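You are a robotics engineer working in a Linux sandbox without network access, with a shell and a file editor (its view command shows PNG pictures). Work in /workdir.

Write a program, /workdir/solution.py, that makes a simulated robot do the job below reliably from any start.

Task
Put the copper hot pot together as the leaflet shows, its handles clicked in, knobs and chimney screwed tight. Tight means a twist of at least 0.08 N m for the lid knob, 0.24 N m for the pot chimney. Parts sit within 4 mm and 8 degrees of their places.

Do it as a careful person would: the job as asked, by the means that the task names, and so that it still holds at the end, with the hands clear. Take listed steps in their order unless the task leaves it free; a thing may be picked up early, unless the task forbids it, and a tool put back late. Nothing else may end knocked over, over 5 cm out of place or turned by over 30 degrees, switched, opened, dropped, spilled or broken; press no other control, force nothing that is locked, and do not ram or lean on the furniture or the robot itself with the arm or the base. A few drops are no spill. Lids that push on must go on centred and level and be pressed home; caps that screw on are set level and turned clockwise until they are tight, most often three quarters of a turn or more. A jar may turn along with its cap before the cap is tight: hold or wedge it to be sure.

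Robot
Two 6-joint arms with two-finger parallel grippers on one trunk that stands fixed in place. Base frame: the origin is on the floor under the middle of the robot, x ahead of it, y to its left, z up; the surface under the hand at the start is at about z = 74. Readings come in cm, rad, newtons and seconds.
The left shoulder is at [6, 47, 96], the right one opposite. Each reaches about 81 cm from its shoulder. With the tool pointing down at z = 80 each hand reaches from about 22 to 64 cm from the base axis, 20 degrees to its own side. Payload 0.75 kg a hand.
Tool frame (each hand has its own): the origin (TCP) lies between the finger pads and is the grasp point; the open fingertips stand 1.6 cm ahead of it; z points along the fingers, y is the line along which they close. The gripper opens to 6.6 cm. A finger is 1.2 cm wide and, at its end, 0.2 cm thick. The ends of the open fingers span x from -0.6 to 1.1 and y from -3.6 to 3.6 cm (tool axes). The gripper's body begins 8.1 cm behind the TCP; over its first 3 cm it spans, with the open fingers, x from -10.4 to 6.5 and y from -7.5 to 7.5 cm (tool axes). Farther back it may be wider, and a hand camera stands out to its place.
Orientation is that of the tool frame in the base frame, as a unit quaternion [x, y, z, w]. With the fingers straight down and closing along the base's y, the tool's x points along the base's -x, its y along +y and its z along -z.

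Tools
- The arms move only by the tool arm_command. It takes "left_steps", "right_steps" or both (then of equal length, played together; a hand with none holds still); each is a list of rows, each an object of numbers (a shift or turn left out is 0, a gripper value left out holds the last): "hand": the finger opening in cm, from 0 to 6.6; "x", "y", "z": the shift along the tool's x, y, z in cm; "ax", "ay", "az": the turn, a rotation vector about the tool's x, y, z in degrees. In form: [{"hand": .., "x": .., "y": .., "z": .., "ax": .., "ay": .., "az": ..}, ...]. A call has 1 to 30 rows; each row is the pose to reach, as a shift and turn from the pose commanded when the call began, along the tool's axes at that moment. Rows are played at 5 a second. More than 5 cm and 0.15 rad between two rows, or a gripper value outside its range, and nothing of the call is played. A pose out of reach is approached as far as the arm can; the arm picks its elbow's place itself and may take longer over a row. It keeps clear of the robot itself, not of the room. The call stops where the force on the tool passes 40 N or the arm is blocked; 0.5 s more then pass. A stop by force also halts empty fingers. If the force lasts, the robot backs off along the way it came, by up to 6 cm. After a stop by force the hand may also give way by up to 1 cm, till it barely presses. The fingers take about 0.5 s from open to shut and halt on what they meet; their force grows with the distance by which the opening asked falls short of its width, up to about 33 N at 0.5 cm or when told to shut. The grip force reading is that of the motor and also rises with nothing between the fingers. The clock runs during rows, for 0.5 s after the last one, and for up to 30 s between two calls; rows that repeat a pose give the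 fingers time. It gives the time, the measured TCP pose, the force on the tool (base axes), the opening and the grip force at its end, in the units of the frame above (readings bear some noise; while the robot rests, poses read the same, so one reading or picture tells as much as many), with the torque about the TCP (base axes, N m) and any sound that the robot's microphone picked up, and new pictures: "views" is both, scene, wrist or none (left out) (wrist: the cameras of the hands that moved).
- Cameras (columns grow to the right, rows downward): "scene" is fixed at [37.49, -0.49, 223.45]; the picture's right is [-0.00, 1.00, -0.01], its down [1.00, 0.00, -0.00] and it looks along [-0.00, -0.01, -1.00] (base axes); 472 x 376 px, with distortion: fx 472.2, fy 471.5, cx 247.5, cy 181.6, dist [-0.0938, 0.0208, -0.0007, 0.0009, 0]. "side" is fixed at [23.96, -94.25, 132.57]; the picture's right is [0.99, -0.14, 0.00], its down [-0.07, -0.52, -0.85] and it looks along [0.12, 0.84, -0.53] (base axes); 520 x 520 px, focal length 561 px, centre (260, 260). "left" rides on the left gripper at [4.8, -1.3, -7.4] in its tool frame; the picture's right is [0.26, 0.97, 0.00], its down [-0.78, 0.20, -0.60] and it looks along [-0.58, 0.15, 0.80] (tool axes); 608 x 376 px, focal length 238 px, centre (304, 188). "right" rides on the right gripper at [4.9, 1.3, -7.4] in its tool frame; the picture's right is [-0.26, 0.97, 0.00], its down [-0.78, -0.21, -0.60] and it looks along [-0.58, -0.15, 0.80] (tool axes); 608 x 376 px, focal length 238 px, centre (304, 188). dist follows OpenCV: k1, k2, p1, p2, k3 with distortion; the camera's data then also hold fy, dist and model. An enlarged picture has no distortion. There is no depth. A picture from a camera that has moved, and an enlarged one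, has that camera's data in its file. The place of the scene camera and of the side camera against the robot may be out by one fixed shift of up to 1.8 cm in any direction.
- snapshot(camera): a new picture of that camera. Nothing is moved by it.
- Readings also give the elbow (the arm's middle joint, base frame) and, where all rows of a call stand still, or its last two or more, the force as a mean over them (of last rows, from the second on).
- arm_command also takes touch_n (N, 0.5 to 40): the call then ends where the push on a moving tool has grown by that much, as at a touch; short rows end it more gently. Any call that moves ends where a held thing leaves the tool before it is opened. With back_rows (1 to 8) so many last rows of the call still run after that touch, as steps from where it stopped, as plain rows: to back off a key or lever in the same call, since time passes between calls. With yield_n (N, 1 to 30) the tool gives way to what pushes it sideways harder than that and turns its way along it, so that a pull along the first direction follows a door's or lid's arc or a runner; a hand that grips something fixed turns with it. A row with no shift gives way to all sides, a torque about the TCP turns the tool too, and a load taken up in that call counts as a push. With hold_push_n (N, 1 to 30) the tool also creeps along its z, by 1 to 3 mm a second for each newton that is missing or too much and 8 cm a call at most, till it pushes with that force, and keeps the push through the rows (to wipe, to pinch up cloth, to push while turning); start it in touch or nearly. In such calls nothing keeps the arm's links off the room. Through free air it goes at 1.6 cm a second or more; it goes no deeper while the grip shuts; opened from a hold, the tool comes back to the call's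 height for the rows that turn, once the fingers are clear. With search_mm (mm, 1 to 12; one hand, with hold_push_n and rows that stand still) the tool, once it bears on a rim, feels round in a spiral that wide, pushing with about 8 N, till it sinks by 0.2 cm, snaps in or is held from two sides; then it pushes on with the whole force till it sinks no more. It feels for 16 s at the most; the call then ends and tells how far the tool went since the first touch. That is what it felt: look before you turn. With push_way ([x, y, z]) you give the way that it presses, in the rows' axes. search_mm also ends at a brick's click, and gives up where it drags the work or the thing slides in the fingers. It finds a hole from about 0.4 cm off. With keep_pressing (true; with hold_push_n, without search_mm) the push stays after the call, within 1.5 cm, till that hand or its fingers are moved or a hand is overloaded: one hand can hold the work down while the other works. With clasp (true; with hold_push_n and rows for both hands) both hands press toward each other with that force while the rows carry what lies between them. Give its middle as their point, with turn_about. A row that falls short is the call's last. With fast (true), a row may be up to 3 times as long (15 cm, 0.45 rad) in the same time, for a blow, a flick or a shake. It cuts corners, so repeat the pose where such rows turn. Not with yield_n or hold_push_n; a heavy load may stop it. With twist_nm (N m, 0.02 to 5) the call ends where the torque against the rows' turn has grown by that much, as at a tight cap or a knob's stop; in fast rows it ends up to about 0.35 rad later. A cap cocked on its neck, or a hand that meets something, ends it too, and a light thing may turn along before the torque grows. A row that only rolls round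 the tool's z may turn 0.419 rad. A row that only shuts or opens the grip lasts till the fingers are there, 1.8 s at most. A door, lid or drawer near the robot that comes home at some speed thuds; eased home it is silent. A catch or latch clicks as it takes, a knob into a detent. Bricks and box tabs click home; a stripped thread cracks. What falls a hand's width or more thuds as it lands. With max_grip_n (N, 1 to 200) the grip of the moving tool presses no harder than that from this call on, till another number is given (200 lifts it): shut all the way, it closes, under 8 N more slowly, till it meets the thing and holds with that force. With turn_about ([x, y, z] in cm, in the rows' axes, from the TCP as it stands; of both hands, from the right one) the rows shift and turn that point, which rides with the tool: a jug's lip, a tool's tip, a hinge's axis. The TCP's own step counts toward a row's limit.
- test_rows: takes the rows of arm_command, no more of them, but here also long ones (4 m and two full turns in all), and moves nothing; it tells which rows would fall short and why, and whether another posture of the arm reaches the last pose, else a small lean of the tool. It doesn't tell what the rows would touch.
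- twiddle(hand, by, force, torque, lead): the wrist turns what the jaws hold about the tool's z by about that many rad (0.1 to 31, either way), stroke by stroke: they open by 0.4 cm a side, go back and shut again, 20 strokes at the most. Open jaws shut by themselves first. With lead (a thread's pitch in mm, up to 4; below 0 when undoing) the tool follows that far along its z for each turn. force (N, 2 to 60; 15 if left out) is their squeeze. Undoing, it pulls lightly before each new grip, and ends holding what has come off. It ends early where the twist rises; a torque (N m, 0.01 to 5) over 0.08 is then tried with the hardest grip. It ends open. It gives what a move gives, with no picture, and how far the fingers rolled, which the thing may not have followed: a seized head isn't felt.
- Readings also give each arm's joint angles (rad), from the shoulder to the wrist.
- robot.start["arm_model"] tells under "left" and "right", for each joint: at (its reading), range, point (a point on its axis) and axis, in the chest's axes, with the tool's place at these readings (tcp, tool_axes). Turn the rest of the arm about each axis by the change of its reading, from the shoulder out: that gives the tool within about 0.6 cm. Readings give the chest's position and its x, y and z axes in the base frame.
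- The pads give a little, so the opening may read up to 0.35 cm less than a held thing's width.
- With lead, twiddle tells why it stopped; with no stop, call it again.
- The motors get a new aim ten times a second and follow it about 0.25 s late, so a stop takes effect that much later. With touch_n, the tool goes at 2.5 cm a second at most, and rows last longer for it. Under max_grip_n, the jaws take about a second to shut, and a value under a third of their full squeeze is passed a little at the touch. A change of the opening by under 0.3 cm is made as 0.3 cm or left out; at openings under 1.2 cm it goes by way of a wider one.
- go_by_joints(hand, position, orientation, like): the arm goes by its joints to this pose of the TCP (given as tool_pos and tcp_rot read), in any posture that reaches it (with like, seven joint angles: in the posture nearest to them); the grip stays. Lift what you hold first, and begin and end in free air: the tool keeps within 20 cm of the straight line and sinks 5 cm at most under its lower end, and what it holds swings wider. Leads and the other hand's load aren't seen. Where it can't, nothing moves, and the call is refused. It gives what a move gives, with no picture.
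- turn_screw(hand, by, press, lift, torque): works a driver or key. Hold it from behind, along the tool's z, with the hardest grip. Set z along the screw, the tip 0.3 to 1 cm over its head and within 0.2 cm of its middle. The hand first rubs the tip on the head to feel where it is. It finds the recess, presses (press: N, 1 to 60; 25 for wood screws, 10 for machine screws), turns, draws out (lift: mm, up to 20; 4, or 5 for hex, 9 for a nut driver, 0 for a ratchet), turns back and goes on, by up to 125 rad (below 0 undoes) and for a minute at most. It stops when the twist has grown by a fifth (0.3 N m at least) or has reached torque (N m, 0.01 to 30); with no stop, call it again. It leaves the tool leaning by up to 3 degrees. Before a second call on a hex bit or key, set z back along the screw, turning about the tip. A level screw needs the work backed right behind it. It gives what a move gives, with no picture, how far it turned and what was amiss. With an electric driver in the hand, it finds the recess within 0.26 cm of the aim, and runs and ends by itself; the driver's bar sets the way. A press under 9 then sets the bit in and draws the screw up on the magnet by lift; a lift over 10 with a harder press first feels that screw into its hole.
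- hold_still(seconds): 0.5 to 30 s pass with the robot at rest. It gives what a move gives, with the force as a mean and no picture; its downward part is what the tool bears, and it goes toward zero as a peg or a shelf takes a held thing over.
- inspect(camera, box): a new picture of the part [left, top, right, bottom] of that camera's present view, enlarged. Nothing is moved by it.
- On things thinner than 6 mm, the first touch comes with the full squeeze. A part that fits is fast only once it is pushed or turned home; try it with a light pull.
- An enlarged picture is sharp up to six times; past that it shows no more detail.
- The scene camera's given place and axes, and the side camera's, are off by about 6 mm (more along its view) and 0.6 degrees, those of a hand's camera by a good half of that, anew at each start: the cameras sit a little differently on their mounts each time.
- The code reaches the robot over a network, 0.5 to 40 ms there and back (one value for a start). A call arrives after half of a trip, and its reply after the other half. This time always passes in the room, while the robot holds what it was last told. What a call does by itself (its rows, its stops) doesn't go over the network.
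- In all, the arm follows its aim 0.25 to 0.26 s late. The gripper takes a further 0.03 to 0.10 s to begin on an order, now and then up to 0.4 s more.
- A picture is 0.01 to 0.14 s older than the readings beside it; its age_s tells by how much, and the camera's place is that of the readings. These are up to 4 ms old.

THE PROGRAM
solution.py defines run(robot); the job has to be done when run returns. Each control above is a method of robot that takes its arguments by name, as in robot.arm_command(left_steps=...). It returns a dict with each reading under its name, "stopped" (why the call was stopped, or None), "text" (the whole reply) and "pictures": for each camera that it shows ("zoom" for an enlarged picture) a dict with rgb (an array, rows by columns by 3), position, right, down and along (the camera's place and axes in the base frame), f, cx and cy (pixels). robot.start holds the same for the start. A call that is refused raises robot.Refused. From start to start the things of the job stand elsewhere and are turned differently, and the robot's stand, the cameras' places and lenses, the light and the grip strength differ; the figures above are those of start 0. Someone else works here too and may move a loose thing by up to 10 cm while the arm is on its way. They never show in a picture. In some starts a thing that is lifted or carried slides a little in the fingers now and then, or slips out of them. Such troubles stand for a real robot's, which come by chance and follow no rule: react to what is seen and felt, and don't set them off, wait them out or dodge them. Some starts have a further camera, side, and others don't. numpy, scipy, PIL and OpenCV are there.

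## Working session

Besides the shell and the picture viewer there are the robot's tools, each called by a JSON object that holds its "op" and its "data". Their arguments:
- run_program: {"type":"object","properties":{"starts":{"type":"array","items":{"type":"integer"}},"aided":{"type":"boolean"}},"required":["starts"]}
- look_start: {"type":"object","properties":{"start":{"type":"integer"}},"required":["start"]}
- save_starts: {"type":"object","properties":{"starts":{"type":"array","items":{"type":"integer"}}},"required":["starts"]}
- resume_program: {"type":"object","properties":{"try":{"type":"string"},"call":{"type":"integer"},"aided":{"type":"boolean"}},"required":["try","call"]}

Start 0 reads:
t: 0.0
left_tool_pos: [27.1, 10.41, 107.32]
left_tcp_rot: [0.0, 1.0, 0.005, -0.003]
left_ft_force: [-0.2, 0.3, 1.4]
left_torque: [0.02, 0.04, -0.01]
left_finger_gap: 6.6
left_finger_force: 0.0
left_joint angles: [1.047, 0.232, 0.0, 1.223, 0.0, 1.7, 1.047]
left_elbow: [12.3, 36.02, 123.81]
right_tool_pos: [32.59, -13.78, 101.06]
right_tcp_rot: [-0.002, 1.0, -0.004, -0.003]
right_ft_force: [-1.6, 0.5, -0.4]
right_torque: [-0.07, 0.0, -0.03]
right_finger_gap: 6.6
right_finger_force: 0.0
right_joint angles: [0.895, 0.237, 0.0, 1.424, 0.0, 1.489, 0.892]
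right_elbow: [14.12, -37.01, 123.7]
chest position: [0.0, 0.03, 95.99]
chest axes: [[1.0, 0.0004, 0.0], [-0.0004, 1.0, 0.0], [0.0, 0.0, 1.0]]
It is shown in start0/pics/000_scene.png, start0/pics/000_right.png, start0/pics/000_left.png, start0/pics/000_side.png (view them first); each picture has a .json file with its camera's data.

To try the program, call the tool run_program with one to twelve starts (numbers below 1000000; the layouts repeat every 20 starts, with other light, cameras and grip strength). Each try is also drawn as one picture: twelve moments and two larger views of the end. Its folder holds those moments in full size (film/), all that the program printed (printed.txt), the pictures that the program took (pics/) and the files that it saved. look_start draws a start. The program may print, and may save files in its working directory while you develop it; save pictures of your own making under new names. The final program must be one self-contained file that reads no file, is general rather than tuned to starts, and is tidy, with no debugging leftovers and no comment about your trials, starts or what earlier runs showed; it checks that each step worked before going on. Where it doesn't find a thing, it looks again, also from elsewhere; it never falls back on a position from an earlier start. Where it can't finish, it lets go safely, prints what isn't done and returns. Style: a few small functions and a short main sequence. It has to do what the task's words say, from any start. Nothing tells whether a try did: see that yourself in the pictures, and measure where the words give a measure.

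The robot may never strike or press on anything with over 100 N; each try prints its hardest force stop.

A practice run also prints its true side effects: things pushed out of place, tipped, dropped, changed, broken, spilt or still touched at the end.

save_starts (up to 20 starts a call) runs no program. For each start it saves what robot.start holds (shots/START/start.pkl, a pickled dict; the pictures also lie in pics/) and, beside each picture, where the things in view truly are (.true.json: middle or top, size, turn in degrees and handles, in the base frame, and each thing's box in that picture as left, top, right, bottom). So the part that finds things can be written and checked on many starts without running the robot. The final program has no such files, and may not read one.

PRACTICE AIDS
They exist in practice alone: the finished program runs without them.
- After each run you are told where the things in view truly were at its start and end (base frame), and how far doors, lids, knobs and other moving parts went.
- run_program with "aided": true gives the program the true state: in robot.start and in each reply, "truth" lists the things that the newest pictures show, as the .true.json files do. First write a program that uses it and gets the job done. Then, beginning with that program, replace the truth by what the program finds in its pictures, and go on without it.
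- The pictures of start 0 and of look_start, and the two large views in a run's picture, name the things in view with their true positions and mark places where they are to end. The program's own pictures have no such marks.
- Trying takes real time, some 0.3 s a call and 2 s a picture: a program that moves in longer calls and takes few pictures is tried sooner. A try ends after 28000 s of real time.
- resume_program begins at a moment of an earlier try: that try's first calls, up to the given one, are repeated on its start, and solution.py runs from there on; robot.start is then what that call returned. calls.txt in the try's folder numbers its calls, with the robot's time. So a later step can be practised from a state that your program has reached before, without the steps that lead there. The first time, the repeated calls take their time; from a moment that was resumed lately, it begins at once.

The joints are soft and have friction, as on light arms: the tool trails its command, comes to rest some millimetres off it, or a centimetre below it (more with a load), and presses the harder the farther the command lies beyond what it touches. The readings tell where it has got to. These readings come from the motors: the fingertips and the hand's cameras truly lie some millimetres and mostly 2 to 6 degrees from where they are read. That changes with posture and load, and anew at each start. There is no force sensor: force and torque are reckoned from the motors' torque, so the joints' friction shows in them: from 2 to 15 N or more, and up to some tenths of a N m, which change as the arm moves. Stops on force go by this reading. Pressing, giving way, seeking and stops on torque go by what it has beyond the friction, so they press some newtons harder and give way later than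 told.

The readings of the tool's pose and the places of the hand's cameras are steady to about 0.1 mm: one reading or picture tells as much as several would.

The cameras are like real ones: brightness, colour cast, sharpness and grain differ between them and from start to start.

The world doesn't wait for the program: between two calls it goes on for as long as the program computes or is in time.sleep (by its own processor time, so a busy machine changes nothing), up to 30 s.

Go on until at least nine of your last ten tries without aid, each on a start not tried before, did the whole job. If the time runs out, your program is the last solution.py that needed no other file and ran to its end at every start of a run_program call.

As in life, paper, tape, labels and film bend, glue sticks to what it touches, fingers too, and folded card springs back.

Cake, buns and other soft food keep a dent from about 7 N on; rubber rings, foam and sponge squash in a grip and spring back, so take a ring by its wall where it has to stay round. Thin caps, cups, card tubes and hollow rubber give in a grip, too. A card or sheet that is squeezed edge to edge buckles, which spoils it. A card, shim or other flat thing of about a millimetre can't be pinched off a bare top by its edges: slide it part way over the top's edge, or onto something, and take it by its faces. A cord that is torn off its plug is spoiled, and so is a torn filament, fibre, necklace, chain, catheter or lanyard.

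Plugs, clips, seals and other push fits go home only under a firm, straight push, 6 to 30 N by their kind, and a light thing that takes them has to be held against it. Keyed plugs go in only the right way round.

```bash
cd /workdir; ls -laR . | head -50; cat start0/pics/*.json; nproc; free -g
```

```text
.:
total 16
drwxr-xr-x  4 agent agent 4096 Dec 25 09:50 .
drwxr-xr-x 22 root  root  4096 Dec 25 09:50 ..
drwxr-xr-x  2 agent agent 4096 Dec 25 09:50 pics
drwxr-xr-x  3 agent agent 4096 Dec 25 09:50 start0

./pics:
total 8
drwxr-xr-x 2 agent agent 4096 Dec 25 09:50 .
drwxr-xr-x 4 agent agent 4096 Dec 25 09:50 ..

./start0:
total 12
drwxr-xr-x 3 agent agent 4096 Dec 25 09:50 .
drwxr-xr-x 4 agent agent 4096 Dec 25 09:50 ..
drwxr-xr-x 2 agent agent 4096 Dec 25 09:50 pics

./start0/pics:
total 1308
drwxr-xr-x 2 agent agent   4096 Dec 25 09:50 .
drwxr-xr-x 3 agent agent   4096 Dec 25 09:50 ..
-rw-r--r-- 1 agent agent    194 Jan  1  1970 000_left.json
-rw-r--r-- 1 agent agent 279333 Jan  1  1970 000_left.png
-rw-r--r-- 1 agent agent    198 Jan  1  1970 000_right.json
-rw-r--r-- 1 agent agent 306156 Jan  1  1970 000_right.png
-rw-r--r-- 1 agent agent    270 Jan  1  1970 000_scene.json
-rw-r--r-- 1 agent agent 280490 Jan  1  1970 000_scene.png
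-rw-r--r-- 1 agent agent    196 Jan  1  1970 000_side.json
-rw-r--r-- 1 agent agent 440819 Jan  1  1970 000_side.png
{"position": [22.37, 9.02, 114.68], "right": [-0.2567, 0.9664, 0.014], "down": [0.7787, 0.1982, 0.5953], "along": [0.5726, 0.1637, -0.8034], "f": 237.5, "cx": 304.0, "cy": 188.0, "age_s": 0.049}{"position": [27.81, -12.52, 108.44], "right": [0.2522, 0.9676, -0.0066], "down": [0.7793, -0.1991, 0.5943], "along": [0.5737, -0.1551, -0.8043], "f": 237.5, "cx": 304.0, "cy": 188.0, "age_s": 0.05}{"position": [37.49, -0.49, 223.45], "right": [-0.0004, 1.0, -0.0059], "down": [1.0, 0.0004, -0.0012], "along": [-0.0012, -0.0059, -1.0], "f": 472.2, "cx": 247.5, "cy": 181.6, "fy": 471.5, "dist": [-0.0938, 0.0208, -0.0007, 0.0009, 0], "model": "radial", "age_s": 0.047}{"position": [23.96, -94.25, 132.57], "right": [0.9907, -0.136, 0.0], "down": [-0.0717, -0.5225, -0.8496], "along": [0.1155, 0.8417, -0.5274], "f": 561.1, "cx": 260.0, "cy": 260.0, "age_s": 0.022}2
               total        used        free      shared  buff/cache   available
Mem:               3           0           3           0           0           3
Swap:              0           0           0
```

View /workdir/start0/pics/000_scene.png

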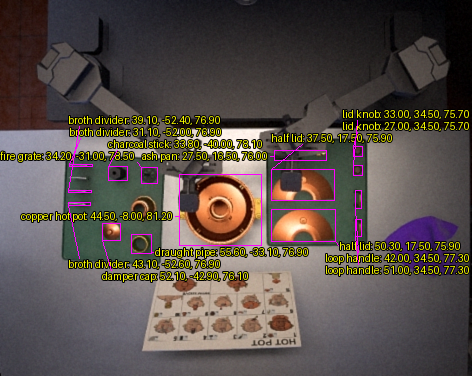

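View /workdir/start0/pics/000_right.png

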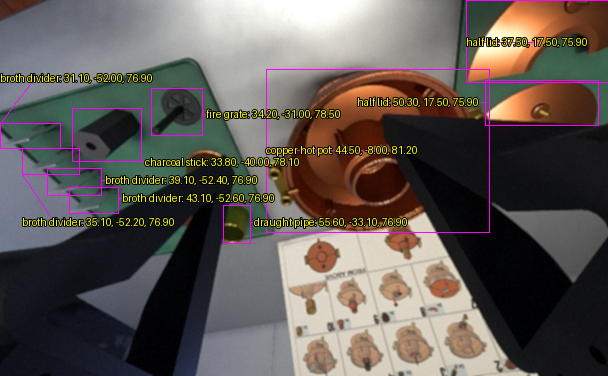

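View /workdir/start0/pics/000_left.png

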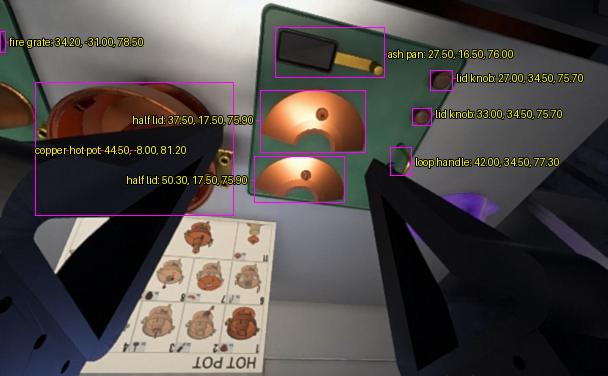

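View /workdir/start0/pics/000_side.png

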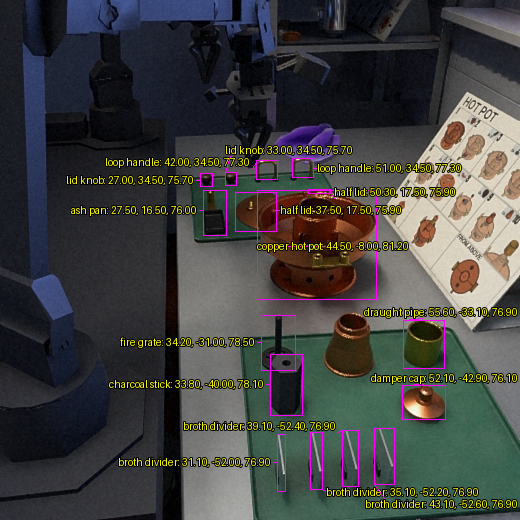

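{"op": "save_starts", "data": {"starts": [0,1,2,3,4,5,6,7,8,9,10,11,12,13,14,15,16,17,18,19]}}

```text
shots/0: start.pkl, pics/000_scene.true.json, pics/000_right.true.json, pics/000_left.true.json, pics/000_side.true.json
shots/1: start.pkl, pics/000_scene.true.json, pics/000_right.true.json, pics/000_left.true.json, pics/000_side.true.json
shots/2: start.pkl, pics/000_scene.true.json, pics/000_right.true.json, pics/000_left.true.json, pics/000_side.true.json
shots/3: start.pkl, pics/000_scene.true.json, pics/000_right.true.json, pics/000_left.true.json, pics/000_side.true.json
shots/4: start.pkl, pics/000_scene.true.json, pics/000_right.true.json, pics/000_left.true.json, pics/000_side.true.json
shots/5: start.pkl, pics/000_scene.true.json, pics/000_right.true.json, pics/000_left.true.json, pics/000_side.true.json
shots/6: start.pkl, pics/000_scene.true.json, pics/000_right.true.json, pics/000_left.true.json, pics/000_side.true.json
shots/7: start.pkl, pics/000_scene.true.json, pics/000_right.true.json, pics/000_left.true.json, pics/000_side.true.json
shots/8: start.pkl, pics/000_scene.true.json, pics/000_right.true.json, pics/000_left.true.json, pics/000_side.true.json
shots/9: start.pkl, pics/000_scene.true.json, pics/000_right.true.json, pics/000_left.true.json, pics/000_side.true.json
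shots/10: start.pkl, pics/000_scene.true.json, pics/000_right.true.json, pics/000_left.true.json, pics/000_side.true.json
shots/11: start.pkl, pics/000_scene.true.json, pics/000_right.true.json, pics/000_left.true.json, pics/000_side.true.json
shots/12: start.pkl, pics/000_scene.true.json, pics/000_right.true.json, pics/000_left.true.json, pics/000_side.true.json
shots/13: start.pkl, pics/000_scene.true.json, pics/000_right.true.json, pics/000_left.true.json, pics/000_side.true.json
shots/14: start.pkl, pics/000_scene.true.json, pics/000_right.true.json, pics/000_left.true.json, pics/000_side.true.json
shots/15: start.pkl, pics/000_scene.true.json, pics/000_right.true.json, pics/000_left.true.json, pics/000_side.true.json
shots/16: start.pkl, pics/000_scene.true.json, pics/000_right.true.json, pics/000_left.true.json, pics/000_side.true.json
shots/17: start.pkl, pics/000_scene.true.json, pics/000_right.true.json, pics/000_left.true.json, pics/000_side.true.json
shots/18: start.pkl, pics/000_scene.true.json, pics/000_right.true.json, pics/000_left.true.json, pics/000_side.true.json
shots/19: start.pkl, pics/000_scene.true.json, pics/000_right.true.json, pics/000_left.true.json, pics/000_side.true.json
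```

```bash
cd /workdir; ls -R shots/0 shots/1; cat shots/0/pics/000_scene.true.json; echo; python3 -c "
import pickle
d=pickle.load(open('shots/0/start.pkl','rb'))
for k,v in d.items():
    if k=='pictures':
        for c,p in v.items(): print(c,{a:(b if a!='rgb' else b.shape) for a,b in p.items()})
    else: print(k,repr(v))
"; python3 -V; pip list 2>/dev/null
```

```text
shots/0:
pics
start.pkl

shots/0/pics:
000_left.json
000_left.png
000_left.true.json
000_right.json
000_right.png
000_right.true.json
000_scene.json
000_scene.png
000_scene.true.json
000_side.json
000_side.png
000_side.true.json

shots/1:
pics
start.pkl

shots/1/pics:
000_left.json
000_left.png
000_left.true.json
000_right.json
000_right.png
000_right.true.json
000_scene.json
000_scene.png
000_scene.true.json
000_side.json
000_side.png
000_side.true.json
{"time_s": 0.0, "things": [{"name": "copper hot pot", "centre": [44.5, -8.0, 81.2], "size": [24.6, 20.8, 14.5], "yaw": -90.0, "tilt": 0, "foot_top_z": [74.0, 88.5], "box": [179, 174, 261, 245]}, {"name": "ash pan", "centre": [27.5, 16.5, 76.0], "size": [4.4, 16.0, 3.2], "yaw": -180.0, "tilt": 0, "foot_top_z": [74.4, 77.6], "box": [274, 150, 326, 160]}, {"name": "fire grate", "centre": [34.2, -31.0, 78.5], "size": [4.9, 5.2, 8.2], "yaw": -93.0, "tilt": 0, "foot_top_z": [74.4, 82.6], "box": [141, 167, 157, 183]}, {"name": "charcoal stick", "centre": [33.8, -40.0, 78.1], "size": [3.6, 4.1, 7.5], "yaw": -93.0, "tilt": 0, "foot_top_z": [74.4, 81.9], "box": [108, 166, 127, 180]}, {"name": "broth divider", "centre": [31.1, -52.0, 76.9], "size": [5.5, 0.3, 5.1], "yaw": -93.0, "tilt": 0, "foot_top_z": [74.4, 79.5], "box": [69, 164, 92, 166]}, {"name": "broth divider", "centre": [35.1, -52.2, 76.9], "size": [5.5, 0.3, 5.1], "yaw": -93.0, "tilt": 0, "foot_top_z":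 [74.4, 79.5]}, {"name": "broth divider", "centre": [39.1, -52.4, 76.9], "size": [5.5, 0.3, 5.1], "yaw": -93.0, "tilt": 0, "foot_top_z": [74.4, 79.5], "box": [68, 190, 91, 192]}, {"name": "broth divider", "centre": [43.1, -52.6, 76.9], "size": [5.5, 0.3, 5.1], "yaw": -93.0, "tilt": 0, "foot_top_z": [74.4, 79.5], "box": [68, 202, 90, 205]}, {"name": "half lid", "centre": [37.5, 17.5, 75.9], "size": [19.9, 9.8, 3.1], "yaw": -90.0, "tilt": 0, "foot_top_z": [74.4, 77.5], "box": [271, 169, 334, 200]}, {"name": "half lid", "centre": [50.3, 17.5, 75.9], "size": [19.9, 9.8, 3.1], "yaw": -90.0, "tilt": 0, "foot_top_z": [74.4, 77.5], "box": [271, 209, 335, 241]}, {"name": "draught pipe", "centre": [55.6, -33.1, 76.9], "size": [5.1, 5.1, 5.0], "yaw": -93.0, "tilt": 0, "foot_top_z": [74.4, 79.4], "box": [131, 234, 151, 253]}, {"name": "damper cap", "centre": [52.1, -42.9, 76.1], "size": [5.6, 5.6, 3.4], "yaw": -93.0, "tilt": 0, "foot_top_z": [74.4, 77.8], "box": [102, 223, 120, 240]}, {"name": "loop handle", "centre": [42.0, 34.5, 77.3], "size": [0.8, 5.3, 5.7], "yaw": -90.0, "tilt": 0, "foot_top_z": [74.4, 80.1], "box": [355, 190, 361, 208]}, {"name": "loop handle", "centre": [51.0, 34.5, 77.3], "size": [0.8, 5.3, 5.7], "yaw": -90.0, "tilt": 0, "foot_top_z": [74.4, 80.1], "box": [355, 219, 361, 236]}, {"name": "lid knob", "centre": [27.0, 34.5, 75.7], "size": [2.8, 2.8, 2.6], "yaw": -90.0, "tilt": 0, "foot_top_z": [74.4, 77.0], "box": [353, 146, 362, 156]}, {"name": "lid knob", "centre": [33.0, 34.5, 75.7], "size": [2.8, 2.8, 2.6], "yaw": -90.0, "tilt": 0, "foot_top_z": [74.4, 77.0], "box": [353, 165, 362, 175]}]}
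stopped None
text 't: 0.0\nleft_tool_pos: [27.1, 10.41, 107.32]\nleft_tcp_rot: [0.0, 1.0, 0.005, -0.003]\nleft_ft_force: [-0.2, 0.3, 1.4]\nleft_torque: [0.02, 0.04, -0.01]\nleft_finger_gap: 6.6\nleft_finger_force: 0.0\nleft_joint angles: [1.047, 0.232, 0.0, 1.223, 0.0, 1.7, 1.047]\nleft_elbow: [12.3, 36.02, 123.81]\nright_tool_pos: [32.59, -13.78, 101.06]\nright_tcp_rot: [-0.002, 1.0, -0.004, -0.003]\nright_ft_force: [-1.6, 0.5, -0.4]\nright_torque: [-0.07, 0.0, -0.03]\nright_finger_gap: 6.6\nright_finger_force: 0.0\nright_joint angles: [0.895, 0.237, 0.0, 1.424, 0.0, 1.489, 0.892]\nright_elbow: [14.12, -37.01, 123.7]\nchest position: [0.0, 0.03, 95.99]\nchest axes: [[1.0, 0.0004, 0.0], [-0.0004, 1.0, 0.0], [0.0, 0.0, 1.0]]'
t 0.0
left_tool_pos [27.1, 10.41, 107.32]
left_tcp_rot [0.0, 1.0, 0.005, -0.003]
left_ft_force [-0.2, 0.3, 1.4]
left_torque [0.02, 0.04, -0.01]
left_finger_gap 6.6
left_finger_force 0.0
left_joint angles [1.047, 0.232, 0.0, 1.223, 0.0, 1.7, 1.047]
left_elbow [12.3, 36.02, 123.81]
right_tool_pos [32.59, -13.78, 101.06]
right_tcp_rot [-0.002, 1.0, -0.004, -0.003]
right_ft_force [-1.6, 0.5, -0.4]
right_torque [-0.07, 0.0, -0.03]
right_finger_gap 6.6
right_finger_force 0.0
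right_joint angles [0.895, 0.237, 0.0, 1.424, 0.0, 1.489, 0.892]
right_elbow [14.12, -37.01, 123.7]
chest position [0.0, 0.03, 95.99]
chest axes [[1.0, 0.0004, 0.0], [-0.0004, 1.0, 0.0], [0.0, 0.0, 1.0]]
scene {'position': array([ 37.49,  -0.49, 223.45]), 'right': array([-4.0e-04,  1.0e+00, -5.9e-03]), 'down': array([ 1.0e+00,  4.0e-04, -1.2e-03]), 'along': array([-0.0012, -0.0059, -1.    ]), 'f': 472.2, 'cx': 247.5, 'cy': 181.6, 'fy': 471.5, 'dist': array([-0.0938,  0.0208, -0.0007,  0.0009,  0.    ]), 'model': 'radial', 'age_s': 0.047, 'rgb': (376, 472, 3)}
right {'position': array([ 27.81, -12.52, 108.44]), 'right': array([ 0.2522,  0.9676, -0.0066]), 'down': array([ 0.7793, -0.1991,  0.5943]), 'along': array([ 0.5737, -0.1551, -0.8043]), 'f': 237.5, 'cx': 304.0, 'cy': 188.0, 'age_s': 0.05, 'rgb': (376, 608, 3)}
left {'position': array([ 22.37,   9.02, 114.68]), 'right': array([-0.2567,  0.9664,  0.014 ]), 'down': array([0.7787, 0.1982, 0.5953]), 'along': array([ 0.5726,  0.1637, -0.8034]), 'f': 237.5, 'cx': 304.0, 'cy': 188.0, 'age_s': 0.049, 'rgb': (376, 608, 3)}
side {'position': array([ 23.96, -94.25, 132.57]), 'right': array([ 0.9907, -0.136 ,  0.    ]), 'down': array([-0.0717, -0.5225, -0.8496]), 'along': array([ 0.1155,  0.8417, -0.5274]), 'f': 561.1, 'cx': 260.0, 'cy': 260.0, 'age_s': 0.022, 'rgb': (520, 520, 3)}
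arm_model {'left': {'at': [1.04772, 0.23248, 0.0, 1.22278, 0.00017, 1.6996, 1.0465], 'range': [[-3.05433, 3.05433], [-1.81514, 1.22173], [0.0, 0.0], [0.03491, 3.10669], [-3.05433, 3.05433], [-1.8326, 2.19911], [-3.05433, 3.05433]], 'point': [[6.0, 47.0, -4.8], [6.0, 47.0, 0.0], [6.0, 47.0, 0.0], [12.35, 35.99, 27.82], [22.27, 18.78, 30.13], [27.23, 10.17, 31.28], [27.16, 10.29, 20.81]], 'axis': [[0.0, 0.0, -1.0], [0.8663, 0.4995, 0.0], [0.0, 0.0, 0.0], [0.8663, 0.4995, 0.0], [-0.4962, 0.8605, -0.1153], [0.8663, 0.4995, -0.0002], [0.0067, -0.0113, 0.9999]], 'slides': [False, False, False, False, False, False, False], 'tcp': [27.11, 10.4, 11.31], 'tool_axes': [[-1.0, 0.0004, 0.0059], [0.0005, 0.9999, 0.0113], [-0.0059, 0.0113, -0.9999]]}, 'right': {'at': [0.89553, 0.23806, 0.0, 1.42367, 0.00017, 1.48929, 0.89169], 'range': [[-3.05433, 3.05433], [-1.81514, 1.22173], [0.0, 0.0], [0.03491, 3.10669], [-3.05433, 3.05433], [-1.8326, 2.19911], [-3.05433, 3.05433]], 'point': [[6.0, -47.0, -4.81], [6.0, -47.0, 0.0], [6.0, -47.0, 0.0], [14.04, -36.96, 27.75], [26.49, -21.41, 25.93], [32.71, -13.64, 25.02], [32.65, -13.72, 14.55]], 'axis': [[0.0, 0.0, 1.0], [-0.7806, 0.625, 0.0], [0.0, 0.0, 0.0], [-0.7806, 0.625, 0.0], [0.6225, 0.7774, -0.091], [-0.7806, 0.6251, 0.0001], [-0.0061, -0.0073, -1.0]], 'slides': [False, False, False, False, False, False, False], 'tcp': [32.6, -13.78, 5.05], 'tool_axes': [[-1.0, -0.003, 0.0053], [-0.0031, 1.0, -0.0073], [-0.0053, -0.0073, -1.0]]}}
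Python 3.13.15
```

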